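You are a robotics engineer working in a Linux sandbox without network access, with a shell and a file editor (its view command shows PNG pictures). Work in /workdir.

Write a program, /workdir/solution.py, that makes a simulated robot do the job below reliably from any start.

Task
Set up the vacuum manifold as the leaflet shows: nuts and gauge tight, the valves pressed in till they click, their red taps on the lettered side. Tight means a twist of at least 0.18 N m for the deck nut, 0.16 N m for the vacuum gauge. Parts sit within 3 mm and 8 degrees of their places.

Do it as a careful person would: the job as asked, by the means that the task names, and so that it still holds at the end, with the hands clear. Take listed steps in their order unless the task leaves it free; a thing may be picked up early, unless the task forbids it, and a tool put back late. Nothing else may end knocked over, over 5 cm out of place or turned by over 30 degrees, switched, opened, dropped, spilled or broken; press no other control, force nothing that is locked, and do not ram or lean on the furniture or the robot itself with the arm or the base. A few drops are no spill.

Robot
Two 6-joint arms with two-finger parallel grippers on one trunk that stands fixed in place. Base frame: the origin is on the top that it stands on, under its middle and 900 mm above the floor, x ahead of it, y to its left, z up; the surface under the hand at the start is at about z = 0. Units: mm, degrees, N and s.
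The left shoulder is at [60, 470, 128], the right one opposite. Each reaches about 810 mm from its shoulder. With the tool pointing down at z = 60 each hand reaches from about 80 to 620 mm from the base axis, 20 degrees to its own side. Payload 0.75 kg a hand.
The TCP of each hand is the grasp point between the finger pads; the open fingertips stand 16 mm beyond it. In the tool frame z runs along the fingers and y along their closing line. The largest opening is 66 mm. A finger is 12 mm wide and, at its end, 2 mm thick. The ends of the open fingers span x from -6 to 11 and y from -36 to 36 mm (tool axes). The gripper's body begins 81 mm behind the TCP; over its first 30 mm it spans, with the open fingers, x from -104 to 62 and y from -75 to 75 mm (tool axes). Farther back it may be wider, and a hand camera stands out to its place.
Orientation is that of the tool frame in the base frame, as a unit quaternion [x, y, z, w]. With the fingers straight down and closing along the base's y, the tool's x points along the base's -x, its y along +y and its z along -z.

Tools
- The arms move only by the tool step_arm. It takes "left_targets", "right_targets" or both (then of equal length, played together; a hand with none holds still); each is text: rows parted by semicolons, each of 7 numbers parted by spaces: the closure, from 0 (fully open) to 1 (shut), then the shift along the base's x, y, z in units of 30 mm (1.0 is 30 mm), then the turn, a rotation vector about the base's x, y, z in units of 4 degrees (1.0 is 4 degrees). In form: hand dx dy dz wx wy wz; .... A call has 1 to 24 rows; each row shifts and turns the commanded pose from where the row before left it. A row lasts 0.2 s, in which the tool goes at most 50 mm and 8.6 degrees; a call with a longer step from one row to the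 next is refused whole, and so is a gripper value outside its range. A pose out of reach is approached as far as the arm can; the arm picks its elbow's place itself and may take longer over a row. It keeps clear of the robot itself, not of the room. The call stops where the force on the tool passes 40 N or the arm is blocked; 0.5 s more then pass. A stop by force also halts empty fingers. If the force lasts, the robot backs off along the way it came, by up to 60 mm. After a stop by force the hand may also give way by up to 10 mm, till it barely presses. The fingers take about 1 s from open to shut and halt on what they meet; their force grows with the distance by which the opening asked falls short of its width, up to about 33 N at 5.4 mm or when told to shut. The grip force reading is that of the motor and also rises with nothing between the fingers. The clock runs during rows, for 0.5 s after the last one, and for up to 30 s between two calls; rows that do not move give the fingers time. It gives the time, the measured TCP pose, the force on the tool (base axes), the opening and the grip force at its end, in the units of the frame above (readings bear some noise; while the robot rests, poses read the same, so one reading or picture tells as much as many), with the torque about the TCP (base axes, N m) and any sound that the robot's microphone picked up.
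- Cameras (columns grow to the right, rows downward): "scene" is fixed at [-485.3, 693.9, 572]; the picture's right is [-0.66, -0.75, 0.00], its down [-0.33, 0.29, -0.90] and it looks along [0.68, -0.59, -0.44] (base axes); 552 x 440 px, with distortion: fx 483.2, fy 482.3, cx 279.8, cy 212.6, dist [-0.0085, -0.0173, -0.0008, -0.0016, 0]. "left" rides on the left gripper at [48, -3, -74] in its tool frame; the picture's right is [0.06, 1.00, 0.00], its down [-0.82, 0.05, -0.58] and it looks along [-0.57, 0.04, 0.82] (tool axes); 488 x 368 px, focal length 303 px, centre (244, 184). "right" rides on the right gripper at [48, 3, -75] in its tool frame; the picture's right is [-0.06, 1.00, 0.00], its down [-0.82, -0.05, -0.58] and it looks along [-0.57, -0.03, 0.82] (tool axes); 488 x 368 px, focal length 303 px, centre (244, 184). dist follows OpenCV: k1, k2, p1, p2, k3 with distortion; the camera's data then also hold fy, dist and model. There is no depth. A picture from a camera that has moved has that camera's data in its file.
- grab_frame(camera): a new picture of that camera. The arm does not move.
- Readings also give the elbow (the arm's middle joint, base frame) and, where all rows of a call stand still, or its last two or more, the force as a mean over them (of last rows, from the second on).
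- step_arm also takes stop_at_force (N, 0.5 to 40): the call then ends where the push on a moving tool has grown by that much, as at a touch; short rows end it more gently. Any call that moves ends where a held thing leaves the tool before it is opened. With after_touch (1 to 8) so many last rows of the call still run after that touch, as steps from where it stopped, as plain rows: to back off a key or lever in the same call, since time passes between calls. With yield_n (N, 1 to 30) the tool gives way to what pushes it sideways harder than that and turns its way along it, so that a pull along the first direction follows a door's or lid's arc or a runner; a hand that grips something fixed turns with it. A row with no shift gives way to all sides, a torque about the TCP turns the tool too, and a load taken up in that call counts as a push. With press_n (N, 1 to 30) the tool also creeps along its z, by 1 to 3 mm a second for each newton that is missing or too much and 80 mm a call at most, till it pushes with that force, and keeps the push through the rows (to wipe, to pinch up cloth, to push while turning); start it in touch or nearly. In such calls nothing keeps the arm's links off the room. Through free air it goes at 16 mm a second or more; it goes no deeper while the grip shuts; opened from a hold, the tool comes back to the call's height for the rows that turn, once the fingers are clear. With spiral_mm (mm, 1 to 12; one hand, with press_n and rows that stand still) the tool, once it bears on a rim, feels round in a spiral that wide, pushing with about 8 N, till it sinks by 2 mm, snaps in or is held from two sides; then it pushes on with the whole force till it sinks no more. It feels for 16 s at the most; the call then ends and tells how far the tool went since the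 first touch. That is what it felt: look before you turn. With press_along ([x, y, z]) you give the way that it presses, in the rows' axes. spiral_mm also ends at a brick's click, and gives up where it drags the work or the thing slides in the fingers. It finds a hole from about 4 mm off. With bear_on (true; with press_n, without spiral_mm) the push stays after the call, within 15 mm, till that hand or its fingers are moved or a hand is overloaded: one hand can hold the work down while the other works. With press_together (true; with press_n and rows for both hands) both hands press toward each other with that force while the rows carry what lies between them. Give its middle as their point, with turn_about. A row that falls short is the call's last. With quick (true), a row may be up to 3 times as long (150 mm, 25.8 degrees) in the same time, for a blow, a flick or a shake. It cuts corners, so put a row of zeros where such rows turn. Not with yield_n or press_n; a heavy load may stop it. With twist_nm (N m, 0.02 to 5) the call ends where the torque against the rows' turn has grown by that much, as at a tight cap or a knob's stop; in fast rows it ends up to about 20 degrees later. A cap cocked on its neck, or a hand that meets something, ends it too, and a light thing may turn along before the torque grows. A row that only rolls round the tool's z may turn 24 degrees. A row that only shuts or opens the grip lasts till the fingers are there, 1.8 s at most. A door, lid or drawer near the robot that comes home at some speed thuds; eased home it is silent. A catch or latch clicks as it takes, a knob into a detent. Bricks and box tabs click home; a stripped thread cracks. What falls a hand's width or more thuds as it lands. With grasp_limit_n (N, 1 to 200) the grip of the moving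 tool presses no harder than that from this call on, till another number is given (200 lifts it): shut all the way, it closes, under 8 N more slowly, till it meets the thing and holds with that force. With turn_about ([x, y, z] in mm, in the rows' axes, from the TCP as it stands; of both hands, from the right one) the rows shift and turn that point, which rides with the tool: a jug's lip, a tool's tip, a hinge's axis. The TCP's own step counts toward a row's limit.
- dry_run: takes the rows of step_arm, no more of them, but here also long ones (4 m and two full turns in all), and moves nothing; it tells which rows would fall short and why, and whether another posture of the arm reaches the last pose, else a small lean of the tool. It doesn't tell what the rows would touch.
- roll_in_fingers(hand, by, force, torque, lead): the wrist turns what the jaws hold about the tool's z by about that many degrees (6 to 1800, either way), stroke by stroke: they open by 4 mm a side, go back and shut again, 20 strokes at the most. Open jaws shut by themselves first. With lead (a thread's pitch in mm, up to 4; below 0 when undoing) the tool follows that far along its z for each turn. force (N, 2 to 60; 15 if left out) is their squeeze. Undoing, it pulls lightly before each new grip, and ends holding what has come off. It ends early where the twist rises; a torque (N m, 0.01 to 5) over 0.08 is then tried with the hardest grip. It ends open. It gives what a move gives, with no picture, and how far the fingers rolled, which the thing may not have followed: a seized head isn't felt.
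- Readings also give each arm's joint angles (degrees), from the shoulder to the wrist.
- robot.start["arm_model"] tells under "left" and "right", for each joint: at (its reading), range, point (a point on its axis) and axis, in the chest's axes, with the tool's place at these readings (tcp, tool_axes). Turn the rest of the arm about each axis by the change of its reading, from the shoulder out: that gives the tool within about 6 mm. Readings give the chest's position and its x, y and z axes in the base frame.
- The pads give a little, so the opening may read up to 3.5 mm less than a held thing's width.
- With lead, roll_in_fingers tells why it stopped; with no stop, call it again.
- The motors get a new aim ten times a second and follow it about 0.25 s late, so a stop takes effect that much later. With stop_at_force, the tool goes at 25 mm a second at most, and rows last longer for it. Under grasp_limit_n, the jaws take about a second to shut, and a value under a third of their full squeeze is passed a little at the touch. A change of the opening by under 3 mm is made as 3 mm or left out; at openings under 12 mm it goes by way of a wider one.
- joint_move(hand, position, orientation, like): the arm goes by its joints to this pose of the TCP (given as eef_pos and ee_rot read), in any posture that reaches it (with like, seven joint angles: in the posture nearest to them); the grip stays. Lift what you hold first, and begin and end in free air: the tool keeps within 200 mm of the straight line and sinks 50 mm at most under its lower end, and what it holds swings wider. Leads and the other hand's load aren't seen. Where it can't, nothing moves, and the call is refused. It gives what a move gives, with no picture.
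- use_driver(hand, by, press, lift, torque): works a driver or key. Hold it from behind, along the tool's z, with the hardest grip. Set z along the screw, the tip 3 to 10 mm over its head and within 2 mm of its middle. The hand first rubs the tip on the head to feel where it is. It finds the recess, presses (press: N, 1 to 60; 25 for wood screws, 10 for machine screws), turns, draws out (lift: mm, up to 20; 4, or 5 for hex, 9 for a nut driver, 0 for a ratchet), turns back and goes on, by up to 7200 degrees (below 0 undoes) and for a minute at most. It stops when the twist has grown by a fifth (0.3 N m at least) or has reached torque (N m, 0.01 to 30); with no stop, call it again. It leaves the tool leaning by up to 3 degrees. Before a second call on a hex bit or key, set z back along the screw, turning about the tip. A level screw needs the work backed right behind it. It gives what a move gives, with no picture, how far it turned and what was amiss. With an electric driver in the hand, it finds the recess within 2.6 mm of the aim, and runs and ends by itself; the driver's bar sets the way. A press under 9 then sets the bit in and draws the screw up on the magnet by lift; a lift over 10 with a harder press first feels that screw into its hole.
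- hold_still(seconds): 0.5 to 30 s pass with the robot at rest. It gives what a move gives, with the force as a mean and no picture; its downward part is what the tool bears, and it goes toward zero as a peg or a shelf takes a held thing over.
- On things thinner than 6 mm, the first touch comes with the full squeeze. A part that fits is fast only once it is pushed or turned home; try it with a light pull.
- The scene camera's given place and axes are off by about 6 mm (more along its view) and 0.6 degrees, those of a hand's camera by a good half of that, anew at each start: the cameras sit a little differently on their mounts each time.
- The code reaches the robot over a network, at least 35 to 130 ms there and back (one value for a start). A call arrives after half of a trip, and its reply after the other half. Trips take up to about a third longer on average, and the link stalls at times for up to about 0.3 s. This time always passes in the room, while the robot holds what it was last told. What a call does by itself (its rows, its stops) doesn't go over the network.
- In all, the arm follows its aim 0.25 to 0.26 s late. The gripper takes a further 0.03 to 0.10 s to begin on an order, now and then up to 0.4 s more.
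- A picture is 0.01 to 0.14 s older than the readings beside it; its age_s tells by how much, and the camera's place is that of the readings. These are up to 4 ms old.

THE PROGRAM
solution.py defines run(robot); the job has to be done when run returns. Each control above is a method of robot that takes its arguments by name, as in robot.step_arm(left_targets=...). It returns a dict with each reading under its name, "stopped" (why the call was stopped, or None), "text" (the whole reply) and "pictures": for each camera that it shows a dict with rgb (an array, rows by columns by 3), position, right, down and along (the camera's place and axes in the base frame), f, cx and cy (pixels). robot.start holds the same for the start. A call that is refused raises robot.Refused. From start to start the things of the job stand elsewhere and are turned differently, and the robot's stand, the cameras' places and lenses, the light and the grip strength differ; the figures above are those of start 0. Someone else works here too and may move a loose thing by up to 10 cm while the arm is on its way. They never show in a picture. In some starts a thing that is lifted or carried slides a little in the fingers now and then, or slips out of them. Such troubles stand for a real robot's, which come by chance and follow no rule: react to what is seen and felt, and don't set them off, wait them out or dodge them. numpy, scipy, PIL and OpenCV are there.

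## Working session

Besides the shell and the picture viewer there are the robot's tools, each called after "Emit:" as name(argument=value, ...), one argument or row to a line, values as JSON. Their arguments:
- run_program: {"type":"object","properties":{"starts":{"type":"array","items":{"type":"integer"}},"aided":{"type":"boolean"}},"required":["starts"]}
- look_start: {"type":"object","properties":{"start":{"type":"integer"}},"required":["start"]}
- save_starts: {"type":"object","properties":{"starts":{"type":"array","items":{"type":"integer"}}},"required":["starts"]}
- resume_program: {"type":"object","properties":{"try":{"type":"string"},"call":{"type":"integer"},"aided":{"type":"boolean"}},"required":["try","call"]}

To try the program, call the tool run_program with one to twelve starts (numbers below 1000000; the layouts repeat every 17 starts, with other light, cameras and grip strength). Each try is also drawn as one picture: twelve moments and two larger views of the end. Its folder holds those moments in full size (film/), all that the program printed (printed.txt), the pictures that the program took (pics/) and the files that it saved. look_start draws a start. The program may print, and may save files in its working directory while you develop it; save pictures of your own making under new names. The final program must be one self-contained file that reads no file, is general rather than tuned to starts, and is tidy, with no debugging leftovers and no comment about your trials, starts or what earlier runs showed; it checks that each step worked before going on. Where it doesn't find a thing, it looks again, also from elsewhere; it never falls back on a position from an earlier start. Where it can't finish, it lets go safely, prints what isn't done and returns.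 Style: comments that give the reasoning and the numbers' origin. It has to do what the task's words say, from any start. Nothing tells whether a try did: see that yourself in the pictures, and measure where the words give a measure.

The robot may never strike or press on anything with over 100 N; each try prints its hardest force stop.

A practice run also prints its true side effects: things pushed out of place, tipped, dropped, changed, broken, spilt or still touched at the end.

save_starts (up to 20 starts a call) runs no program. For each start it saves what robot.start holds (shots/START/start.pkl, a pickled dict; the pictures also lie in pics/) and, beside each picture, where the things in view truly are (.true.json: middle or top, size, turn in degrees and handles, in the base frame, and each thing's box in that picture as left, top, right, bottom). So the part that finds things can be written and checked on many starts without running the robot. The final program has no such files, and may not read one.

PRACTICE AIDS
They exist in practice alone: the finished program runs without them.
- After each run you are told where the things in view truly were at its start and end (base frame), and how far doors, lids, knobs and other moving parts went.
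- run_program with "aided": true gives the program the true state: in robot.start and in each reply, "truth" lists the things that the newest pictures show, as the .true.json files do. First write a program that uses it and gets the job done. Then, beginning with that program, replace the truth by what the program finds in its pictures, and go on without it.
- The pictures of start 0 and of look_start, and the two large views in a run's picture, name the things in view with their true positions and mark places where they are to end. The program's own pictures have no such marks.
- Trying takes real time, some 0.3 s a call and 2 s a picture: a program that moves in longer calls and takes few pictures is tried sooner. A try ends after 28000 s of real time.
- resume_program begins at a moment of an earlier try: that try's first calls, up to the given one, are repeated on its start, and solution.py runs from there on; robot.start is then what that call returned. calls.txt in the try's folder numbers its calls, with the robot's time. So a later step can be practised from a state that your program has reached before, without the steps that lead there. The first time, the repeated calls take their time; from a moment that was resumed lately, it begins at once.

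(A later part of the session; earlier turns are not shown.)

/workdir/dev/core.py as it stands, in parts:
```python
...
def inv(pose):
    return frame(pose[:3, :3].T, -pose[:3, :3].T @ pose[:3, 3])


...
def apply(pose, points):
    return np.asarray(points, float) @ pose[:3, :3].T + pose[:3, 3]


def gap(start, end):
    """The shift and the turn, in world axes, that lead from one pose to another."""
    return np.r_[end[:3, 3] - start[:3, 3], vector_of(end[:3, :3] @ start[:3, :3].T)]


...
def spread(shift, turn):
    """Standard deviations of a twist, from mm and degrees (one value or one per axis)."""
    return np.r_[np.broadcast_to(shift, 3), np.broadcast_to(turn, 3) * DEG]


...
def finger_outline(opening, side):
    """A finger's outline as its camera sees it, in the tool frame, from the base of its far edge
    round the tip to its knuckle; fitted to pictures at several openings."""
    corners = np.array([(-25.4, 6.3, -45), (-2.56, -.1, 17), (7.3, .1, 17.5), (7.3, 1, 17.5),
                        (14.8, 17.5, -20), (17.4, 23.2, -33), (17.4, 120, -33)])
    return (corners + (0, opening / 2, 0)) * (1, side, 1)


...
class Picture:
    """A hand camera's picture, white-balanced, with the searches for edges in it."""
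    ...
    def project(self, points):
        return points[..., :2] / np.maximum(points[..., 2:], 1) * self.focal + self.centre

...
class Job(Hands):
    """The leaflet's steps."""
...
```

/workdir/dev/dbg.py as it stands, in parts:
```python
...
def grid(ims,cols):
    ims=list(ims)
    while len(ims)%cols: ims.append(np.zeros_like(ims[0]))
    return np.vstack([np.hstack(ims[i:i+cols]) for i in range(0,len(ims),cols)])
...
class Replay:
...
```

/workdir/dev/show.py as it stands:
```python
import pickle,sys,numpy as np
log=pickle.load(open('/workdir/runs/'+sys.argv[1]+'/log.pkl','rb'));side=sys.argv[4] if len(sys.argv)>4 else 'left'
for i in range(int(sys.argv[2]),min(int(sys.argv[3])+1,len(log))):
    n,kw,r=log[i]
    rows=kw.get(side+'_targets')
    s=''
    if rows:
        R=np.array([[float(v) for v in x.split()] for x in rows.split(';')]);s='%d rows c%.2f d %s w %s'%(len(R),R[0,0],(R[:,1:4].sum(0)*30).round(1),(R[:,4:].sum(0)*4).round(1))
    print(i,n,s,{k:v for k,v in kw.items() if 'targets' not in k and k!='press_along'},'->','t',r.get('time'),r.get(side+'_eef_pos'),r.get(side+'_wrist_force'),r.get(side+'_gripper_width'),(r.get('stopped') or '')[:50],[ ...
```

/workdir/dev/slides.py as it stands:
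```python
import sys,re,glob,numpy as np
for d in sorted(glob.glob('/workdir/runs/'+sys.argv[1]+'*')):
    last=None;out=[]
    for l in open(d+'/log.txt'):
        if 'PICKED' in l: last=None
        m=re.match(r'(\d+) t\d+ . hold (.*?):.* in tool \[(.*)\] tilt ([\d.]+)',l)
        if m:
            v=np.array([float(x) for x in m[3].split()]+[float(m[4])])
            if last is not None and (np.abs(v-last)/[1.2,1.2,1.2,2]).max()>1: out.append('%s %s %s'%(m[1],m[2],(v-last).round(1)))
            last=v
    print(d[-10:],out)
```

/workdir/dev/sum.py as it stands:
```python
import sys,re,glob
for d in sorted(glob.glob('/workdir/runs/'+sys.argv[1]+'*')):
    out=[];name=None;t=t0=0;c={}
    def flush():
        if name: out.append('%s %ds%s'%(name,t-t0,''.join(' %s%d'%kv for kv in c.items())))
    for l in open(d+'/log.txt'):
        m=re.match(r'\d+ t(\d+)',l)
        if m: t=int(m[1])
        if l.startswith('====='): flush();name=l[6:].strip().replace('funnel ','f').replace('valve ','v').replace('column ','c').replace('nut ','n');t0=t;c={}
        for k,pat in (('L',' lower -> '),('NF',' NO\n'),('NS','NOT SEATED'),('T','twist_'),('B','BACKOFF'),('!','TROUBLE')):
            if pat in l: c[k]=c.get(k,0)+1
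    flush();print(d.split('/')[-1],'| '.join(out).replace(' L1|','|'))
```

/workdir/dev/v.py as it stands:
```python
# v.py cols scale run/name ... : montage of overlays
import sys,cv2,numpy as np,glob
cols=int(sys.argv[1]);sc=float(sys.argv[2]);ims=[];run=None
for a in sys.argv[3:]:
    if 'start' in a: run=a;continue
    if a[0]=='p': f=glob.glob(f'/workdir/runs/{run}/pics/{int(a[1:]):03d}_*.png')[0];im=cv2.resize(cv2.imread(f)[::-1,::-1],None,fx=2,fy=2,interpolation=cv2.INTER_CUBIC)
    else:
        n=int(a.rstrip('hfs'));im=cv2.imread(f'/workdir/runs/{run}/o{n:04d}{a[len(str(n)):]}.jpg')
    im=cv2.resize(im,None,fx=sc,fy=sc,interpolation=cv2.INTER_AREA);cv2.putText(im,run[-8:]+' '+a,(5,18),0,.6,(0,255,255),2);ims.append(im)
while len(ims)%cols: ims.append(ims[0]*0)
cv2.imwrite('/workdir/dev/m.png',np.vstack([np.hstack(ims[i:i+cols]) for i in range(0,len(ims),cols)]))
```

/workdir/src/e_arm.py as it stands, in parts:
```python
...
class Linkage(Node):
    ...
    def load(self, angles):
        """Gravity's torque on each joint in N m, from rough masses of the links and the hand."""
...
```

```bash
cd /workdir && python dev/sum.py 037; python dev/slides.py 037; grep -hE "^(waste|deck|nut|gauge|valve|column|funnel|tidy|survey|TROUBLE)" -H runs/037_start*/log.txt | sed 's/runs\/037_//; s/\/log.txt//' | uniq -c
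```

```text
037_start34 survey 47s NF8| waste trough 61s L2| deck 44s| n1 265s L2 T8 NF1 B1| n2 195s L2 T8| gauge 144s L1 T6| v1 47s| v2 52s| v3 40s| v4 52s| c1 46s| c2 43s| c3 41s| c4 41s| f1 82s L2| f2 41s| f3 60s| f4 63s| tidying up 35s L1
037_start35 survey 52s NF7| waste trough 54s| deck 50s| n1 266s L2 T9| n2 282s L3 T9| gauge 168s L1 T6| v1 64s L1 NS1| v2 42s| v3 58s L1 NS1| v4 63s| c1 42s| c2 44s| c3 44s| c4 43s| f1 99s L2| f2 44s| f3 43s| f4 44s| tidying up 221s B5 NF52 !1
037_start36 survey 54s NF9| waste trough 46s| deck 46s| n1 202s L2 T8| n2 226s L2 NF1 T8| gauge 155s L2 T6| v1 57s| v2 64s| v3 42s| v4 361s L1 NS20 B5 !1
037_start37 survey 56s NF10| waste trough 87s L2| deck 42s| n1 266s L2 T9| n2 267s L2 T9| gauge 176s L3 T6| v1 68s L1 NS1| v2 63s| v3 62s L1 NS1| v4 50s| c1 45s| c2 47s| c3 46s| c4 52s| f1 93s L2| f2 46s| f3 76s| f4 45s| tidying up 37s L1
037_start38 survey 43s NF7| waste trough 246s L9 NS2 B2| deck 363s B5 !1
037_start39 survey 46s NF7| waste trough 54s| deck 37s| n1 266s L2 T9| n2 264s L2 T9| gauge 143s L1 T6| v1 45s| v2 376s L1 NS20 B5 !1
037_start40 survey 49s NF8| waste trough 52s| deck 38s| n1 211s L2 T8| n2 233s L2 T8| gauge 204s L4 T6| v1 63s| v2 43s| v3 47s| v4 63s| c1 54s| c2 44s| c3 49s| c4 67s| f1 86s L2| f2 43s| f3 45s| f4 49s| tidying up 34s L1
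037_start41 survey 34s NF5| waste trough 89s L2| deck 38s| n1 257s L2 T9| n2 226s L2 T8| gauge 168s L2 T6| v1 61s L1 NS1| v2 42s| v3 57s| v4 46s| c1 48s| c2 45s| c3 43s| c4 48s| f1 86s L2| f2 42s| f3 48s| f4 43s| tidying up 33s L1
037_start42 survey 48s NF8| waste trough 598s NF2 L20 B2 !1
037_start43 survey 43s NF7| waste trough 87s L2| deck 38s| n1 234s L2 T9| n2 236s L2 T9| gauge 156s L1 T6| v1 47s| v2 50s| v3 43s| v4 150s| c1 43s| c2 45s| c3 66s| c4 1418s B5 !1
037_start44 survey 44s NF7| waste trough 50s| deck 29s B5 !1
037_start45 survey 38s NF5| waste trough 97s L2| deck 59s| n1 251s L2 T8| n2 279s L3 T8| gauge 180s L1 T6| v1 66s L1 NS1| v2 51s| v3 57s| v4 74s L1 NS1| c1 44s| c2 47s| c3 57s| c4 45s| f1 99s L2| f2 44s| f3 52s| f4 63s| tidying up 34s L1
37_start34 []
37_start35 ['457 gauge [-0.1  0.1  5.1  0. ]']
37_start36 ['62 deck [-0.   0.   2.3 -0.1]']
37_start37 []
37_start38 ['84 waste trough [ 3.  -0.8  0.1  1.1]', '131 waste trough [ 4.3  1.1 -0.4  5.3]']
37_start39 []
37_start40 []
37_start41 []
37_start42 ['240 waste trough [ 1.6  0.3  1.7 -0.1]', '269 waste trough [ 3.1 -0.8  0.6  2.2]', '309 waste trough [-1.1  0.5  1.4 -0.8]', '389 waste trough [ 1.4  1.4 -0.2  1.5]', '434 waste trough [0.2 1.3 1.  0.4]']
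37_start43 []
37_start44 []
37_start45 []
      1 start34:nut 1: the base has moved
      1 start35:tidying up: the funnel rack slipped out of the fingers
      4 start35:tidying up: cannot find the funnel rack
      1 start35:TROUBLE gave up on the tidying up
      5 start36:valve 4: the valve 4 does not click
      1 start36:TROUBLE gave up on the valve 4
      2 start38:waste trough: the waste trough does not sit right
      5 start38:deck: cannot get hold of the deck
      1 start38:TROUBLE gave up on the deck
      5 start39:valve 2: the valve 2 does not click
      1 start39:TROUBLE gave up on the valve 2
      1 start42:waste trough: the waste trough does not go into its place
      1 start42:waste trough: the waste trough slipped out of the fingers
      1 start42:TROUBLE lost
      5 start43:column 4: the column 4 does not go into its place
      1 start43:TROUBLE gave up on the column 4
      5 start44:deck: the left arm did not get there: out of reach
      1 start44:TROUBLE gave up on the deck
```

```bash
cd /workdir && echo 44; sed -n '/===== deck/,$p' runs/037_start44/log.txt | cut -c1-190 | head -14; python dev/show.py 037_start44 50 58; echo 38; sed -n '/===== waste/,$p' runs/037_start38/log.txt | cut -c1-170 | grep -v "stop_a" | head -90
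```

```text
44
===== deck
45 t99 l look vrack:79/83 v2:24/28 v3:72/92 v4:60/81 c3:16/22 c4:30/41 deck:340/341 base:77/80
deck: the left arm did not get there: out of reach
46 t100 l BACKOFF insist:1550 > lay:1484 > take:1367 > pick:1263 > move:970 > follow:953 > play:939 > send:926
50 t104 l look deck:346/347 vrack:82/87 v2:27/29 v3:68/85 v4:34/46 c3:19/24 c4:16/19 base:55/58
deck: the left arm did not get there: out of reach
51 t106 l BACKOFF insist:1550 > lay:1484 > take:1367 > pick:1263 > move:970 > follow:953 > play:939 > send:926
55 t110 l look deck:351/351 vrack:78/83 v2:25/28 v3:69/89 v4:35/50 c3:16/23 c4:18/20 base:55/62
deck: the left arm did not get there: out of reach
56 t112 l BACKOFF insist:1550 > lay:1484 > take:1367 > pick:1263 > move:970 > follow:953 > play:939 > send:926
60 t116 l look deck:345/345 vrack:83/88 v2:14/20 v3:68/87 v4:32/47 c3:11/14 c4:20/22 base:50/59
deck: the left arm did not get there: out of reach
61 t118 l BACKOFF insist:1550 > lay:1484 > take:1367 > pick:1263 > move:970 > follow:953 > play:939 > send:926
65 t122 l look deck:352/352 vrack:84/86 v2:23/27 v3:77/93 v4:32/45 c3:13/18 c4:19/22 base:55/61
50 grab_frame  {'camera': 'left'} -> t None None None None  []
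51 step_arm 4 rows c0.00 d [ 17.8   3.4 -47.3] w [-0.4 -0.6  0.6] {} -> t 105.9 [159.1, 334.0, 63.8] [-0.6, -0.7, 4.1] 65.5  []
52 step_arm 6 rows c0.00 d [-0.5 -0.5 40.5] w [-0.2  0.1 -0.4] {} -> t 107.7 [158.1, 336.4, 99.6] [-2.2, 2.8, -2.6] 65.5  []
53 step_arm 6 rows c0.00 d [-9.7 -5.   1.3] w [-0.4 -0.6  0. ] {} -> t 109.6 [149.1, 331.8, 100.1] [0.9, -0.5, -0.6] 65.5  []
54 step_arm 1 rows c0.00 d [0. 0. 0.] w [0. 0. 0.] {'grasp_limit_n': 200} -> t 110.3 [149.1, 331.8, 100.1] [0.1, -0.2, 0.3] 65.5  []
55 grab_frame  {'camera': 'left'} -> t None None None None  []
56 step_arm 4 rows c0.00 d [ 15.3   3.2 -47.9] w [-0.2 -0.4  0.3] {} -> t 111.8 [157.5, 333.9, 64.8] [-0.6, -0.8, 5.2] 65.5  []
57 step_arm 6 rows c0.00 d [-0.5 -0.5 40.5] w [-0.2  0.1 -0.4] {} -> t 113.6 [156.1, 335.6, 101.8] [0.7, 0.6, 0.4] 65.5  []
58 step_arm 5 rows c0.00 d [-7.8 -4.1 -0.9] w [-0.3 -0.5 -0.1] {} -> t 115.3 [149.4, 330.9, 98.8] [0.4, -1.0, -0.7] 65.5  []
38
===== waste trough
14 t50 l look base:183/263 deck:98/119
17 t56 l look trough:396/478 gauge:97/161 n2:47/55
19 t58 l look trough:258/325 gauge:106/194 n2:27/32
24 t64 l approach miss [ 0.15 -0.49  2.37 -0.29  0.01  0.11]
27 t68 l PICKED waste trough w 11.0 heading -77 lean 20
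29 t70 l hold waste trough:150/199 in tool [11.18 -0.06 41.33] tilt 20.1 w 11.0
31 t74 l hold waste trough:164/199 in tool [11.17 -0.13 41.  ] tilt 19.8 w 11.0
33 t76 l hold waste trough:151/198 in tool [11.23 -0.12 40.91] tilt 19.8 w 11.0
38 t83 l approach miss [-0.61  1.63 -2.02  0.43  0.06  0.24]
43 t88 l approach miss [ 0.13 -0.01 -0.62 -0.36 -0.05 -0.01]
45 t91 l lower -> height 41.3 miss [-0.11  1.76]
48 t94 l hold waste trough:160/199 in tool [11.01  0.17 40.74] tilt 19.9 w 11.0
50 t96 l hold waste trough:155/197 in tool [11.09  0.16 40.6 ] tilt 19.9 w 11.0
55 t102 l approach miss [-0.22 -0.04 -0.6  -0.34 -0.16  0.32]
57 t105 l lower -> height 41.6 miss [-0.58  1.71]
60 t108 l hold waste trough:162/200 in tool [11.07  0.4  40.72] tilt 20.0 w 11.2
62 t110 l hold waste trough:154/199 in tool [11.16  0.43 40.56] tilt 20.1 w 11.2
67 t116 l approach miss [ 0.42 -0.46  0.57 -0.37 -0.18 -0.04]
69 t119 l lower -> height 42.5 miss [-0.68  1.77]
72 t122 l hold waste trough:156/199 in tool [11.11  0.76 40.67] tilt 20.1 w 11.2
74 t123 l hold waste trough:152/198 in tool [11.17  0.79 40.57] tilt 20.1 w 11.2
79 t130 l approach miss [-0.1  -0.33  0.14 -0.08 -0.08  0.18]
81 t132 l lower -> height 42.1 miss [-1.71  1.73]
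84 t136 l hold waste trough:149/194 in tool [14.21  0.04 40.68] tilt 21.2 w 11.0
86 t137 l hold waste trough:152/192 in tool [14.3  -0.06 40.54] tilt 21.2 w 11.0
91 t144 l approach miss [-0.4   0.66 -0.52  0.04 -0.17 -0.04]
96 t149 l approach miss [-0.4  -0.65 -0.42 -0.35 -0.14  0.01]
101 t154 l approach miss [ 1.65  0.36  1.   -0.43 -0.36 -0.19]
106 t160 l approach miss [-0.56 -0.61  0.79 -0.51 -0.19  0.12]
107 t165 l lower -> height -0.9 miss [-0.11  0.67]
110 t168 l look deck:74/77
110 t168 l NOT SEATED waste trough:87/371 [0. 0. 0. 0. 0. 0.] base (224.8 165.6 -0.0 yaw -79.8 tilt 0.1)
waste trough: the waste trough does not sit right
110 t168 l BACKOFF insist:1550 > lay:1489 > confirm:1475
114 t172 l look base:189/272 trough:205/270 deck:148/149
117 t175 l look base:358/580 trough:246/380 deck:68/71
119 t177 l look base:117/229 trough:203/305
124 t184 l approach miss [-0.21  0.64 -0.3   0.04  0.06  0.14]
127 t187 l PICKED waste trough w 11.2 heading 10 lean 21
129 t189 l hold waste trough:132/228 in tool [ 6.77 -4.75 44.05] tilt 13.6 w 11.2
131 t191 l hold waste trough:154/219 in tool [11.11 -3.67 43.63] tilt 18.9 w 11.2
133 t193 l hold waste trough:173/219 in tool [11.25 -3.29 43.46] tilt 19.0 w 11.2
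138 t199 l approach miss [-0.67  0.1   0.32 -0.11 -0.09 -0.01]
139 t204 l lower -> height 0.4 miss [-0.56  0.53]
142 t206 l look base:181/295 deck:43/50
142 t206 l NOT SEATED waste trough:306/396 [-0.25 -0.14 -2.01 -0.2   0.91  0.14] base (228.4 158.5 -0.2 yaw -79.7 tilt 0.2)
waste trough: the waste trough does not sit right
142 t206 l BACKOFF insist:1550 > lay:1489 > confirm:1475
146 t211 l look base:202/252 trough:205/253 deck:146/147
149 t214 l look base:365/572 trough:231/288 deck:42/43
151 t216 l look base:140/216 trough:203/259
156 t222 l approach miss [ 0.68 -0.02  0.6   0.02 -0.29 -0.  ]
159 t225 l PICKED waste trough w 11.2 heading 11 lean 20
161 t227 l hold waste trough:102/135 in tool [10.47 -6.51 41.57] tilt 19.3 w 11.0
163 t229 l hold waste trough:178/207 in tool [10.49 -5.98 41.68] tilt 19.4 w 11.0
165 t230 l hold waste trough:178/208 in tool [10.55 -5.96 41.6 ] tilt 19.4 w 11.0
170 t237 l approach miss [-0.81  0.37 -0.06 -0.12 -0.02 -0.1 ]
175 t242 l approach miss [-0.12 -1.11  2.98 -0.59 -0.12  0.03]
180 t248 l approach miss [ 0.65 -0.83 -0.01 -0.56 -0.18  0.05]
185 t253 l approach miss [ 0.36 -0.07  0.66 -0.44 -0.08 -0.07]
187 t257 l lower -> height 39.2 miss [ 0.45 -0.7 ]
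190 t260 l hold waste trough:181/207 in tool [10.43 -6.79 41.62] tilt 19.2 w 11.2
192 t261 l hold waste trough:180/207 in tool [10.53 -6.93 41.47] tilt 19.3 w 11.2
197 t267 l approach miss [-0.33  0.27  0.19 -0.39 -0.06 -0.05]
199 t270 l lower -> height 44.0 miss [0.12 0.86]
202 t273 l hold waste trough:178/207 in tool [10.63 -6.57 41.51] tilt 19.6 w 11.0
204 t275 l hold waste trough:177/207 in tool [10.7  -6.52 41.4 ] tilt 19.7 w 11.0
209 t280 l approach miss [ 0.2   0.15  0.28 -0.13 -0.26 -0.26]
210 t286 l lower -> height -2.0 miss [ 0.94 -2.16]
213 t289 l look base:176/262 deck:38/46
213 t289 l SEATED waste trough:275/377 [ 0.04  0.21 -1.19  0.3   1.31  0.62] base (228.9 158.3 -0.5 yaw -79.7 tilt 0.2)
== state wastetrough call 213
===== deck
216 t294 l look vrack:76/84 v1:22/24 v2:132/149 v4:27/105 c2:15/15 deck:357/357
218 t296 l look deck:375/379 vrack:58/70 v4:0/26
223 t302 l approach miss [ 0.73 -0.21  0.01  0.03 -0.1   0.2 ]
230 t311 l look vrack:72/81 v1:13/14 v2:131/154 v4:16/91 c2:11/11
230 t311 l find deck (295.7 409.9 0.0 yaw 0.5 tilt 0.0)
233 t316 l look vrack:104/112 v1:46/47 v2:120/145 v3:9/58 v4:104/124 c2:87/91 deck:351/351
235 t318 l look deck:380/381 vrack:76/86 v2:114/130 v4:99/150
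240 t324 l approach miss [-0.22  0.32  0.73 -0.08 -0.15  0.15]
247 t332 l look vrack:106/113 v1:30/32 v2:125/145 v3:4/43 v4:103/122 c2:84/85
247 t332 l find deck (296.6 398.1 -0.0 yaw 0.6 tilt 0.0)
250 t337 l look vrack:90/106 v1:27/29 v2:125/149 v4:68/114 c2:27/27 deck:353/354
252 t339 l look deck:379/382 vrack:68/76 v2:21/29 v4:17/82
257 t345 l approach miss [-1.56  1.36  0.34  0.2   0.33  0.19]
264 t354 l look vrack:90/106 v1:29/31 v2:131/150 v4:68/119 c2:27/27 deck:351/351
266 t356 l look deck:380/383 vrack:73/79 v2:43/54 v4:48/131
271 t363 l approach miss [ 1.05 -0.11 -0.16  0.09 -0.15 -0.03]
```

```bash
cd /workdir && python - <<'E'
import pickle,numpy as np
log=pickle.load(open('runs/037_start44/log.pkl','rb'))
print(log[51][2]['text'][:900]);print(log[0][2]['arm_model']['left']['range'])
E
python dev/show.py 037_start38 222 230; python dev/v.py 3 0.55 037_start38 14 33h 110s 142s 218 230 
```

```text
time: 105.9
left_eef_pos: [159.1, 334.0, 63.8]
left_ee_rot: [-0.081, 0.996, -0.015, -0.013]
left_wrist_force: [-0.6, -0.7, 4.1]
left_wrist_torque: [0.21, 0.12, -0.04]
left_gripper_width: 65.5
left_gripper_force: 0.2
left_joint angles: [51.3, -28.2, 0.0, 149.9, 2.6, 57.8, 59.2]
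left_elbow: [4.0, 539.9, 420.9]
left hand out of reach, approached as far as the arm can: row 2 (row 2: the arm would meet the robot's body; short by 13.0 mm and 0.0 degrees)
right_eef_pos: [298.6, -382.5, 218.1]
right_ee_rot: [-0.251, 0.968, -0.012, -0.01]
right_wrist_force: [0.1, 0.2, -0.5]
right_wrist_torque: [0.02, 0.0, 0.04]
right_gripper_width: 66.1
right_gripper_force: 0.1
right_joint angles: [21.0, -18.9, 0.0, 111.5, -1.2, 88.8, -8.0]
right_elbow: [21.9, -485.1, 431.0]
left joints allow a turn about the tool's z of: [130.0, -110.0]
chest position: [-0.1, 0.2, 128.1]
chest axes: [[1.0, 0.0, 0.0], [0.0, 1.0, 
[[-175.0, 175.0], [-104.0, 70.0], [0.0, 0.0], [2.0, 178.0], [-175.0, 175.0], [-105.0, 126.0], [-175.0, 175.0]]
222 step_arm 3 rows c0.00 d [-2.  -0.4 -5.4] w [ 0.2  0.5 -0.1] {} -> t 301.4 [298.5, 385.6, 30.8] [0.1, -0.3, 4.5] 65.9  []
223 step_arm 2 rows c0.00 d [ 0.  -0.7 -2.6] w [-0.   0.  -0.2] {} -> t 302.4 [299.3, 384.6, 28.2] [1.4, -0.3, 4.8] 65.9  []
224 step_arm 4 rows c0.00 d [-0.7  0.1 -9. ] w [-0.1  0.1 -0.2] {'stop_at_force': 12} -> t 303.6 [297.9, 385.2, 28.0] [-2.0, 2.1, -1.1] 65.9 stopped in row 3 (left hand): the force on the too []
225 step_arm 1 rows c1.00 d [0. 0. 0.] w [0. 0. 0.] {} -> t 305.1 [297.2, 384.6, 28.2] [3.9, -0.4, 0.3] 0.0  []
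226 step_arm 1 rows c0.00 d [0. 0. 0.] w [0. 0. 0.] {} -> t 306.7 [296.9, 384.9, 28.2] [1.1, 0.8, 0.0] 65.7  []
227 step_arm 6 rows c0.00 d [-0.3  0.9 50.1] w [ 0.1 -0.   0.2] {} -> t 308.5 [297.2, 386.0, 77.5] [3.2, -0.9, 0.3] 65.7  []
228 step_arm 6 rows c0.00 d [-13.8  -0.1  21.9] w [-0.2 -0.8  0.4] {} -> t 310.3 [283.7, 385.5, 98.8] [2.0, -1.3, 0.5] 65.7  []
229 step_arm 1 rows c0.00 d [0. 0. 0.] w [0. 0. 0.] {'grasp_limit_n': 200} -> t 311.0 [283.6, 385.6, 98.8] [2.2, -1.4, 0.2] 65.7  []
230 grab_frame  {'camera': 'left'} -> t None None None None  []
```

View /workdir/dev/m.png

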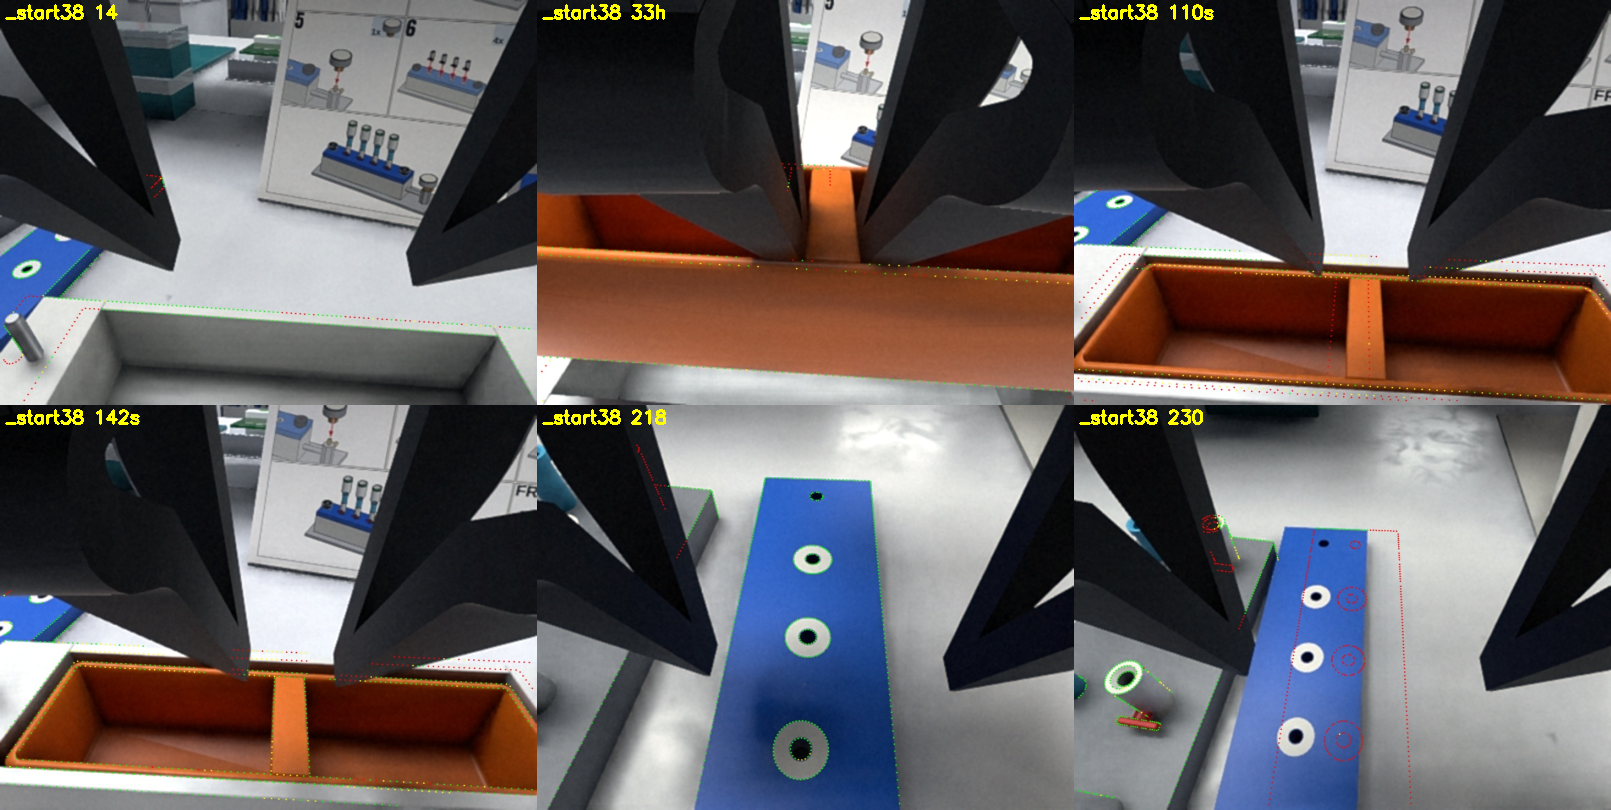

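```bash
cd /workdir && cat dev/replay.py; cat dev/t_bench.py dev/t_case.py
```

```text
# replay.py run : re-run the logged program and pickle (world, camera, picture data) before every update/match for offline tests
import sys,importlib.util,pickle,time,os
run=sys.argv[1]
spec=importlib.util.spec_from_file_location('core',f'/workdir/runs/{run}/core_used.py');core=importlib.util.module_from_spec(spec);sys.modules['core']=core;spec.loader.exec_module(core)
sys.path.insert(0,'/workdir/dev')
from dbg import *
rp=Replay(f'/workdir/runs/{run}/log.pkl');b=core.Job(rp)
os.makedirs(f'/workdir/cases/{run}',exist_ok=True)
upd=core.World.update
def update(w,pic,cam,wanted=None,ignored=None):
    b.robot=b.left.robot=b.right.robot=None
    pickle.dump((b,cam,wanted,ignored,pic.fingers),open(f'/workdir/cases/{run}/{rp.n}.pkl','wb'))
    b.robot=b.left.robot=b.right.robot=rp
    return upd(w,pic,cam,wanted,ignored)
core.World.update=update
t=time.process_time()
try:
    for name,step in b.steps(): step()
except Exception as e: print('END',repr(e)[:100])
print(run,rp.n,time.process_time()-t)
import sys,glob,pickle,time; sys.path.insert(0,'/workdir/dev')
from dbg import *
logs={}
def load(f):
    run,n=f.split('/')[-2],int(f.split('/')[-1][:-4])
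    if run not in logs: logs.clear();logs[run]=pickle.load(open(f'/workdir/runs/{run}/log.pkl','rb'))
    b,cam,wanted,ignored,fing=pickle.load(open(f,'rb'))
    arm=b.left if cam is b.left.camera else b.right
    pic=Picture(logs[run][n][2]['pictures'][arm.side]);pic.fingers=fing
    return b,arm,pic,wanted,ignored
def ratios(w,pic,cam,stack):
    out=[]
    for r in (-1,.1,.2,.3,.4):
        core.RATE=r;c=sum(w.agreement(pic,cam,stack).values(),np.array([1e-9,0]));out.append(c[1]/c[0])
    core.RATE=-1
    return [c[0]]+out
if __name__=='__main__':
    rng=np.random.default_rng(0);core.RATE=-1;rows=[]
    for f in sorted(glob.glob('/workdir/cases/035_start[%s]/*.pkl'%sys.argv[1]))[::int(sys.argv[2])]:
        b,arm,pic,wanted,ignored=load(f);w=b.world
        if not wanted or ignored: continue
        s0=w.save();t=time.time();c=w.update(pic,arm.camera,wanted);t=time.time()-t
        if wanted not in c: print('MISS',f[-18:],wanted.name);continue
        pos=ratios(w,pic,arm.camera,wanted.stack())
        neg=[]
        for k in range(2):
            w.restore(s0);a=rng.uniform(0,6.3);d=rng.uniform(35,100)
            wanted.local=at(d*np.cos(a),d*np.sin(a))@wanted.local@at(yaw=rng.normal()*10)
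            if w.match(pic,arm.camera,wanted.stack(),0): neg.append(ratios(w,pic,arm.camera,wanted.stack()))
        rows.append((f,wanted.name,t,pos,neg))
    pickle.dump(rows,open(f'/workdir/dev/bench{sys.argv[1]}.pkl','wb'))
import sys; sys.path.insert(0,'/workdir/dev')
from t_bench import *
ims=[]
for a in sys.argv[1:]:
    b,arm,pic,wanted,ignored=load('/workdir/cases/035_start%s.pkl'%a);w=b.world
    wanted=wanted or b.base
    seen=w.sightings(pic,arm.camera,wanted.stack())
    print(a,wanted.name,'doubt',w.doubt(pic,arm.camera,seen) if seen else None,{p.name:len(s[0]) for p,s in seen.items()})
    before=overlay(w,pic,arm.camera,1);was=wanted.pose();c=w.update(pic,arm.camera,wanted);print('  ',cs(c),gap(was,wanted.pose())/spread(1,1))
    ims+=[before,overlay(w,pic,arm.camera,1)]
cv2.imwrite('/workdir/dev/m.png',grid(ims,4))
```

```bash
cd /workdir && export OMP_NUM_THREADS=1 OPENBLAS_NUM_THREADS=1 && cat > dev/t_cal.py <<'E'
import sys,glob; sys.path.insert(0,'/workdir/dev')
from dbg import *
for d in sys.argv[1:]:
    for f in sorted(glob.glob(f'/workdir/runs/{d}/*.pkl'),key=os.path.getmtime):
        if f.endswith('log.pkl'): continue
        n,b=pickle.load(open(f,'rb'));s=''
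        for a in (b.left,b.right):
            sd=np.sqrt(np.diag(b.world.cov))
            s+=f" | cam {gap(a.mount,a.camera.local)/spread(1,1)} off {a.links.offset.round(1)} give {a.links.give.round(1)}" if a is b.left else ''
        print(d[-7:],f.split('/')[-1][:8].ljust(8),s)
    print('sd cam',sd[b.left.camera.slot]/spread(1,1),'off',sd[b.left.links.slot])
E
python dev/t_cal.py 037_start38 037_start34 037_start42 | cut -c1-200
```

```text
start38 survey.p  | cam [-2.9   0.14  3.71 -0.28  0.12  0.01] off [-2.5  1.3 -0.7  0.2 -0.1 -3.9] give [ 0.   0.3 -0.2 -0.   0.   0. ]
start38 wastetro  | cam [-2.74 -0.09  3.86 -0.46 -0.01 -0.07] off [-0.8  0.9 -0.   1.   0.5 -1.3] give [ 0.  -0.1 -0.   0.2  0.2 -0. ]
sd cam [0.32 0.26 0.29 0.12 0.16 0.13] off [0.63 0.44 0.65 0.15 0.35 0.26]
start34 survey.p  | cam [-2.13 -1.66  3.79 -0.03  0.14  0.17] off [-1.  -0.7  0.   2.8 -0.6 -0.1] give [ 0.  -0.1  0.   0.   0.   0. ]
start34 wastetro  | cam [-2.1  -1.61  3.76  0.    0.15  0.18] off [-0.6  0.8 -0.7  2.9 -1.2  0.1] give [ 0.  -0.  -0.1  0.2 -0.2  0. ]
start34 deck.pkl  | cam [-2.04 -1.62  3.74 -0.01  0.15  0.18] off [-0.6  0.8 -1.1  2.9 -1.3 -0. ] give [ 0.  -0.  -0.   0.1  0.1  0. ]
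start34 nut1.pkl  | cam [-1.9  -1.56  3.72  0.01  0.14  0.19] off [-0.7  0.6 -0.9  2.8 -1.3 -0. ] give [ 0.  -0.  -0.   0.2  0.3  0. ]
start34 nut2.pkl  | cam [-1.88 -1.54  3.68  0.02  0.17  0.2 ] off [-0.8  0.4 -0.7  2.8 -1.3  0. ] give [ 0.  -0.  -0.   0.2  0.2 -0. ]
start34 gauge.pk  | cam [-1.88 -1.54  3.68  0.02  0.18  0.19] off [-0.8  0.4 -0.7  2.8 -1.3  0. ] give [ 0.  -0.  -0.   0.2  0.2 -0. ]
start34 valve1.p  | cam [-1.84 -1.56  3.7   0.02  0.15  0.19] off [-0.8  0.3 -0.6  2.9 -1.3  0.1] give [ 0.  -0.  -0.   0.2  0.2 -0. ]
start34 valve2.p  | cam [-1.83 -1.57  3.71  0.01  0.14  0.19] off [-0.8  0.4 -0.7  2.8 -1.3  0.1] give [ 0.  -0.  -0.   0.2  0.2 -0. ]
start34 valve3.p  | cam [-1.82 -1.58  3.71  0.01  0.14  0.19] off [-0.8  0.3 -0.7  2.8 -1.3  0.1] give [ 0.  -0.  -0.   0.2  0.2 -0. ]
start34 valve4.p  | cam [-1.81 -1.58  3.71  0.01  0.13  0.19] off [-0.8  0.3 -0.6  2.8 -1.4  0.1] give [ 0.  -0.  -0.   0.2  0.3 -0. ]
start34 column1.  | cam [-1.8  -1.58  3.71  0.01  0.13  0.19] off [-0.8  0.3 -0.6  2.8 -1.4  0.1] give [ 0.  -0.  -0.   0.2  0.3  0. ]
start34 column2.  | cam [-1.8  -1.58  3.72  0.01  0.13  0.19] off [-0.8  0.3 -0.6  2.8 -1.5  0.1] give [ 0.  -0.  -0.   0.2  0.3  0. ]
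start34 column3.  | cam [-1.79 -1.58  3.71  0.01  0.13  0.19] off [-0.8  0.3 -0.5  2.8 -1.5  0.1] give [ 0.  -0.  -0.   0.2  0.3  0. ]
start34 column4.  | cam [-1.79 -1.58  3.71  0.01  0.13  0.19] off [-0.8  0.3 -0.5  2.8 -1.5  0.1] give [ 0.  -0.  -0.   0.2  0.3  0. ]
start34 funnel1.  | cam [-1.75 -1.59  3.69  0.02  0.13  0.19] off [-0.8  0.4 -0.5  2.8 -1.5  0. ] give [ 0.  -0.  -0.   0.4  0.3 -0. ]
start34 funnel2.  | cam [-1.73 -1.59  3.69  0.03  0.12  0.19] off [-0.8  0.3 -0.6  2.8 -1.5  0. ] give [ 0.  -0.   0.   0.4  0.3 -0. ]
start34 funnel3.  | cam [-1.68 -1.62  3.68  0.02  0.1   0.19] off [-0.8  0.3 -0.6  2.8 -1.5  0. ] give [ 0.  -0.   0.   0.6  0.3 -0. ]
start34 funnel4.  | cam [-1.68 -1.63  3.68  0.02  0.11  0.19] off [-0.8  0.3 -0.5  2.8 -1.6  0. ] give [ 0.  -0.   0.   0.6  0.3 -0. ]
start34 tidyingu  | cam [-1.68 -1.62  3.69  0.02  0.11  0.19] off [-0.8  0.3 -0.5  2.8 -1.6  0. ] give [ 0.  -0.   0.   0.6  0.3 -0. ]
sd cam [0.18 0.16 0.17 0.04 0.08 0.1 ] off [0.52 0.22 0.29 0.06 0.12 0.15]
start42 survey.p  | cam [ 1.55 -1.7   1.71  0.06  0.09  0.07] off [-0.9  1.6 -0.9  3.6 -2.4  0.6] give [ 0.   0.3 -0.3  0.   0.  -0. ]
sd cam [0.31 0.26 0.2  0.14 0.16 0.1 ] off [1.02 1.35 1.6  0.43 0.74 0.96]
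```

```bash
cd /workdir && sed -n '/===== deck/,$p' runs/037_start38/log.txt | grep -E "stop_a|find" | cut -c1-150 | head -24; echo; for k in 34 35 36 37 39 40 41 43 45; do sed -n '/===== deck/,/===== nut/p' runs/037_start$k/log.txt | grep -E "stop_a=12|PICKED" | cut -c1-150; done; python dev/show.py 037_start38 217 224;  python dev/v.py 3 0.55 037_start38 235 247 252 269 281 286 2>&1 | tail -1; ls runs/037_start38/*.jpg | sed -n 40,60p
```

```text
224 t304 l stop_a=12 tips [297.27 389.1   11.29] F [-2.   2.1 -1.1] Tz -0.05 j6 -22 w 65.9 row 3: F  
230 t311 l find deck (295.7 409.9 0.0 yaw 0.5 tilt 0.0)
241 t325 l stop_a=12 tips [299.21 409.89  11.54] F [0.4 0.  3.8] Tz 0.02 j6 -17 w 65.7 row 3: F  
247 t332 l find deck (296.6 398.1 -0.0 yaw 0.6 tilt 0.0)
258 t347 l stop_a=12 tips [300.01 398.3   11.47] F [ 5.5 -2.3  2.8] Tz 0.03 j6 -19 w 65.7 row 3: F  
272 t364 l stop_a=12 tips [303.04 404.9   11.29] F [0.8 0.3 3. ] Tz 0.02 j6 -17 w 65.9 row 3: F  
279 t373 l find deck (299.5 391.5 -0.1 yaw 0.3 tilt 0.0)
290 t387 l stop_a=12 tips [303.75 391.46  11.26] F [1.  0.4 2.8] Tz 0.02 j6 -20 w 65.9 row 3: F  
296 t394 l find deck (300.0 369.9 -0.1 yaw 1.3 tilt 0.0)
307 t407 l stop_a=12 tips [301.47 371.43  11.31] F [-3.8  0.1 -1.3] Tz -0.04 j6 -25 w 65.7 row 4: F  
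313 t415 l find deck (300.1 387.4 -0.0 yaw 0.6 tilt 0.0)
324 t428 l stop_a=12 tips [304.9  387.09  11.62] F [0.8 0.5 2.9] Tz 0.0 j6 -21 w 65.9 row 4: F  
339 t447 l stop_a=12 tips [306.74 378.02  11.46] F [-0.1 -0.2  4.1] Tz 0.03 j6 -24 w 65.9 row 3: F  
345 t454 l find deck (303.2 365.1 -0.0 yaw 1.3 tilt 0.0)
356 t468 l stop_a=12 tips [305.26 365.68  11.36] F [ 1.7 -1.5  4.3] Tz -0.01 j6 -26 w 65.9 row 3: F  
362 t475 l find deck (303.5 385.1 -0.0 yaw 0.8 tilt 0.0)
373 t489 l stop_a=12 tips [309.12 385.    11.68] F [ 0.7 -0.4  3.9] Tz 0.03 j6 -22 w 65.9 row 4: F  
379 t497 l find deck (306.4 366.2 -0.0 yaw 1.3 tilt 0.0)
391 t512 l stop_a=12 tips [308.34 365.83  11.87] F [ 1.2 -1.  -1. ] Tz -0.05 j6 -25 w 65.9 row 3: F  
405 t528 l stop_a=12 tips [307.08 376.43  11.41] F [ 1.3 -0.2  2.3] Tz -0.07 j6 -23 w 65.9 row 3: F  
411 t536 l find deck (305.1 359.8 -0.0 yaw 0.4 tilt 0.0)
422 t550 l stop_a=12 tips [306.8  360.31  11.5 ] F [ 2.5 -1.7  5.3] Tz -0.01 j6 -25 w 65.9 row 3: F  
428 t557 l find deck (305.8 381.6 0.0 yaw -0.3 tilt 0.0)
439 t570 l stop_a=12 tips [309.57 382.01  11.61] F [-1.1 -0.1  2.7] Tz 0.01 j6 -21 w 65.5 row 3: F  

66 t129 l stop_a=12 tips [293.26 378.2    3.23] F [ 0.9 -1.   4.8] Tz 0.05 j6 159 w 65.8  
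68 t131 l PICKED deck w 57.4 heading 179 lean 0
60 t121 l stop_a=12 tips [324.38 355.59   1.66] F [ 1.7 -0.1  4.3] Tz 0.03 j6 -24 w 65.5  
62 t124 l PICKED deck w 57.6 heading -0 lean 0
56 t122 l stop_a=12 tips [296.15 365.04   2.96] F [ 1.3 -1.   3.8] Tz 0.0 j6 158 w 65.5  
58 t124 l PICKED deck w 57.5 heading 179 lean 0
78 t158 l stop_a=12 tips [260.64 382.91   3.42] F [ 0.5 -0.6  5.4] Tz 0.0 j6 -34 w 65.9  
80 t161 l PICKED deck w 57.6 heading 11 lean 0
56 t114 l stop_a=12 tips [298.49 390.51   1.6 ] F [0.9 0.  4.8] Tz 0.0 j6 -14 w 65.9  
58 t116 l PICKED deck w 57.5 heading -0 lean 0
57 t116 l stop_a=12 tips [330.24 383.22   2.85] F [1.3 0.6 4.4] Tz -0.03 j6 -24 w 65.6  
59 t118 l PICKED deck w 57.4 heading 2 lean 0
74 t137 l stop_a=12 tips [245.85 347.56   2.27] F [0.8 0.3 4.2] Tz 0.03 j6 -36 w 66.0  
76 t139 l PICKED deck w 57.5 heading 0 lean 0
76 t145 l stop_a=12 tips [303.81 385.33   3.16] F [ 1.5 -0.4  4.5] Tz 0.03 j6 -19 w 66.0  
78 t148 l PICKED deck w 57.6 heading 1 lean 0
74 t151 l stop_a=12 tips [343.9  375.17   2.93] F [-0.3  1.1  3.1] Tz 0.02 j6 -28 w 65.9  
76 t153 l PICKED deck w 57.5 heading 8 lean 0
217 step_arm 4 rows c0.00 d [ 18.5  -0.6 -51.3] w [ 0.6 -0.5 -0.3] {} -> t 295.9 [298.2, 384.8, 50.8] [-0.8, 0.3, -1.8] 65.9  []
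218 grab_frame  {'camera': 'left'} -> t None None None None  []
219 step_arm 3 rows c0.00 d [ 1.6  4.2 -2.6] w [ 0.2 -0.1  0.1] {} -> t 297.5 [299.2, 388.6, 46.6] [1.3, 0.0, -3.1] 65.9  []
220 step_arm 3 rows c0.00 d [-0.  -1.3 -6.8] w [-0.1 -0.1 -0.1] {} -> t 298.7 [302.2, 386.8, 46.5] [-0.6, 0.6, 4.1] 65.9  []
221 step_arm 5 rows c0.00 d [ -2.5  -0.7 -10.1] w [ 0.1  0.4 -0.1] {} -> t 300.3 [301.3, 385.7, 36.7] [0.6, 1.3, 4.6] 65.9  []
222 step_arm 3 rows c0.00 d [-2.  -0.4 -5.4] w [ 0.2  0.5 -0.1] {} -> t 301.4 [298.5, 385.6, 30.8] [0.1, -0.3, 4.5] 65.9  []
223 step_arm 2 rows c0.00 d [ 0.  -0.7 -2.6] w [-0.   0.  -0.2] {} -> t 302.4 [299.3, 384.6, 28.2] [1.4, -0.3, 4.8] 65.9  []
224 step_arm 4 rows c0.00 d [-0.7  0.1 -9. ] w [-0.1  0.1 -0.2] {'stop_at_force': 12} -> t 303.6 [297.9, 385.2, 28.0] [-2.0, 2.1, -1.1] 65.9 stopped in row 3 (left hand): the force on the too []

runs/037_start38/o0165h.jpg
runs/037_start38/o0190h.jpg
runs/037_start38/o0192h.jpg
runs/037_start38/o0202h.jpg
runs/037_start38/o0204h.jpg
runs/037_start38/o0213.jpg
runs/037_start38/o0213s.jpg
runs/037_start38/o0216.jpg
runs/037_start38/o0218.jpg
runs/037_start38/o0230.jpg
runs/037_start38/o0230f.jpg
runs/037_start38/o0233.jpg
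runs/037_start38/o0235.jpg
runs/037_start38/o0247.jpg
runs/037_start38/o0247f.jpg
runs/037_start38/o0250.jpg
runs/037_start38/o0252.jpg
runs/037_start38/o0264.jpg
runs/037_start38/o0266.jpg
runs/037_start38/o0279.jpg
runs/037_start38/o0279f.jpg
```

```bash
cd /workdir && export OMP_NUM_THREADS=1 OPENBLAS_NUM_THREADS=1 && cat > dev/t_fing.py <<'E'
import sys,glob; sys.path.insert(0,'/workdir/dev')
from dbg import *
def starts():
    for f in sorted(glob.glob('/workdir/shots/*/start.pkl'),key=lambda f:int(f.split('/')[-2])): yield f.split('/')[-2],pickle.load(open(f,'rb'))
def draw(arm,data):
    pic=Picture(data);im=cv2.resize(np.clip(pic.rgb*1.5,0,255).astype(np.uint8)[:,:,::-1],None,fx=1.5,fy=1.5,interpolation=cv2.INTER_CUBIC)
    for side in(-1,1):
        o=pic.project(apply(inv(arm.camera.local),finger_outline(arm.opening,side)))
        cv2.polylines(im,[((o+.5)*1.5*16-8).astype(np.int32)],False,(0,255,0),1,cv2.LINE_AA,4)
    return im[::-1,::-1].copy()
if __name__=='__main__':
    ims=[]
    for run in sys.argv[1:]:
        rp=Replay(f'/workdir/runs/{run}/log.pkl');b=Job(rp)
        for a in(b.left,b.right):
            print(run,a.side,gap(a.mount,a.camera.local)/spread(1,1));ims.append(draw(a,rp.start['pictures'][a.side]))
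    cv2.imwrite('/workdir/dev/m.png',grid(ims,2))
E
python dev/t_fing.py 037_start38 037_start42; ls shots | wc -l
```

```text
037_start38 left [-2.93  0.33  3.63 -0.09  0.16  0.04]
037_start38 right [-5.97 -0.26  7.15  0.01 -0.46  0.52]
037_start42 left [ 1.74 -2.04  1.88 -0.12 -0.06 -0.01]
037_start42 right [ 0.6  -0.43  1.82  0.41 -0.08  0.29]
17
```

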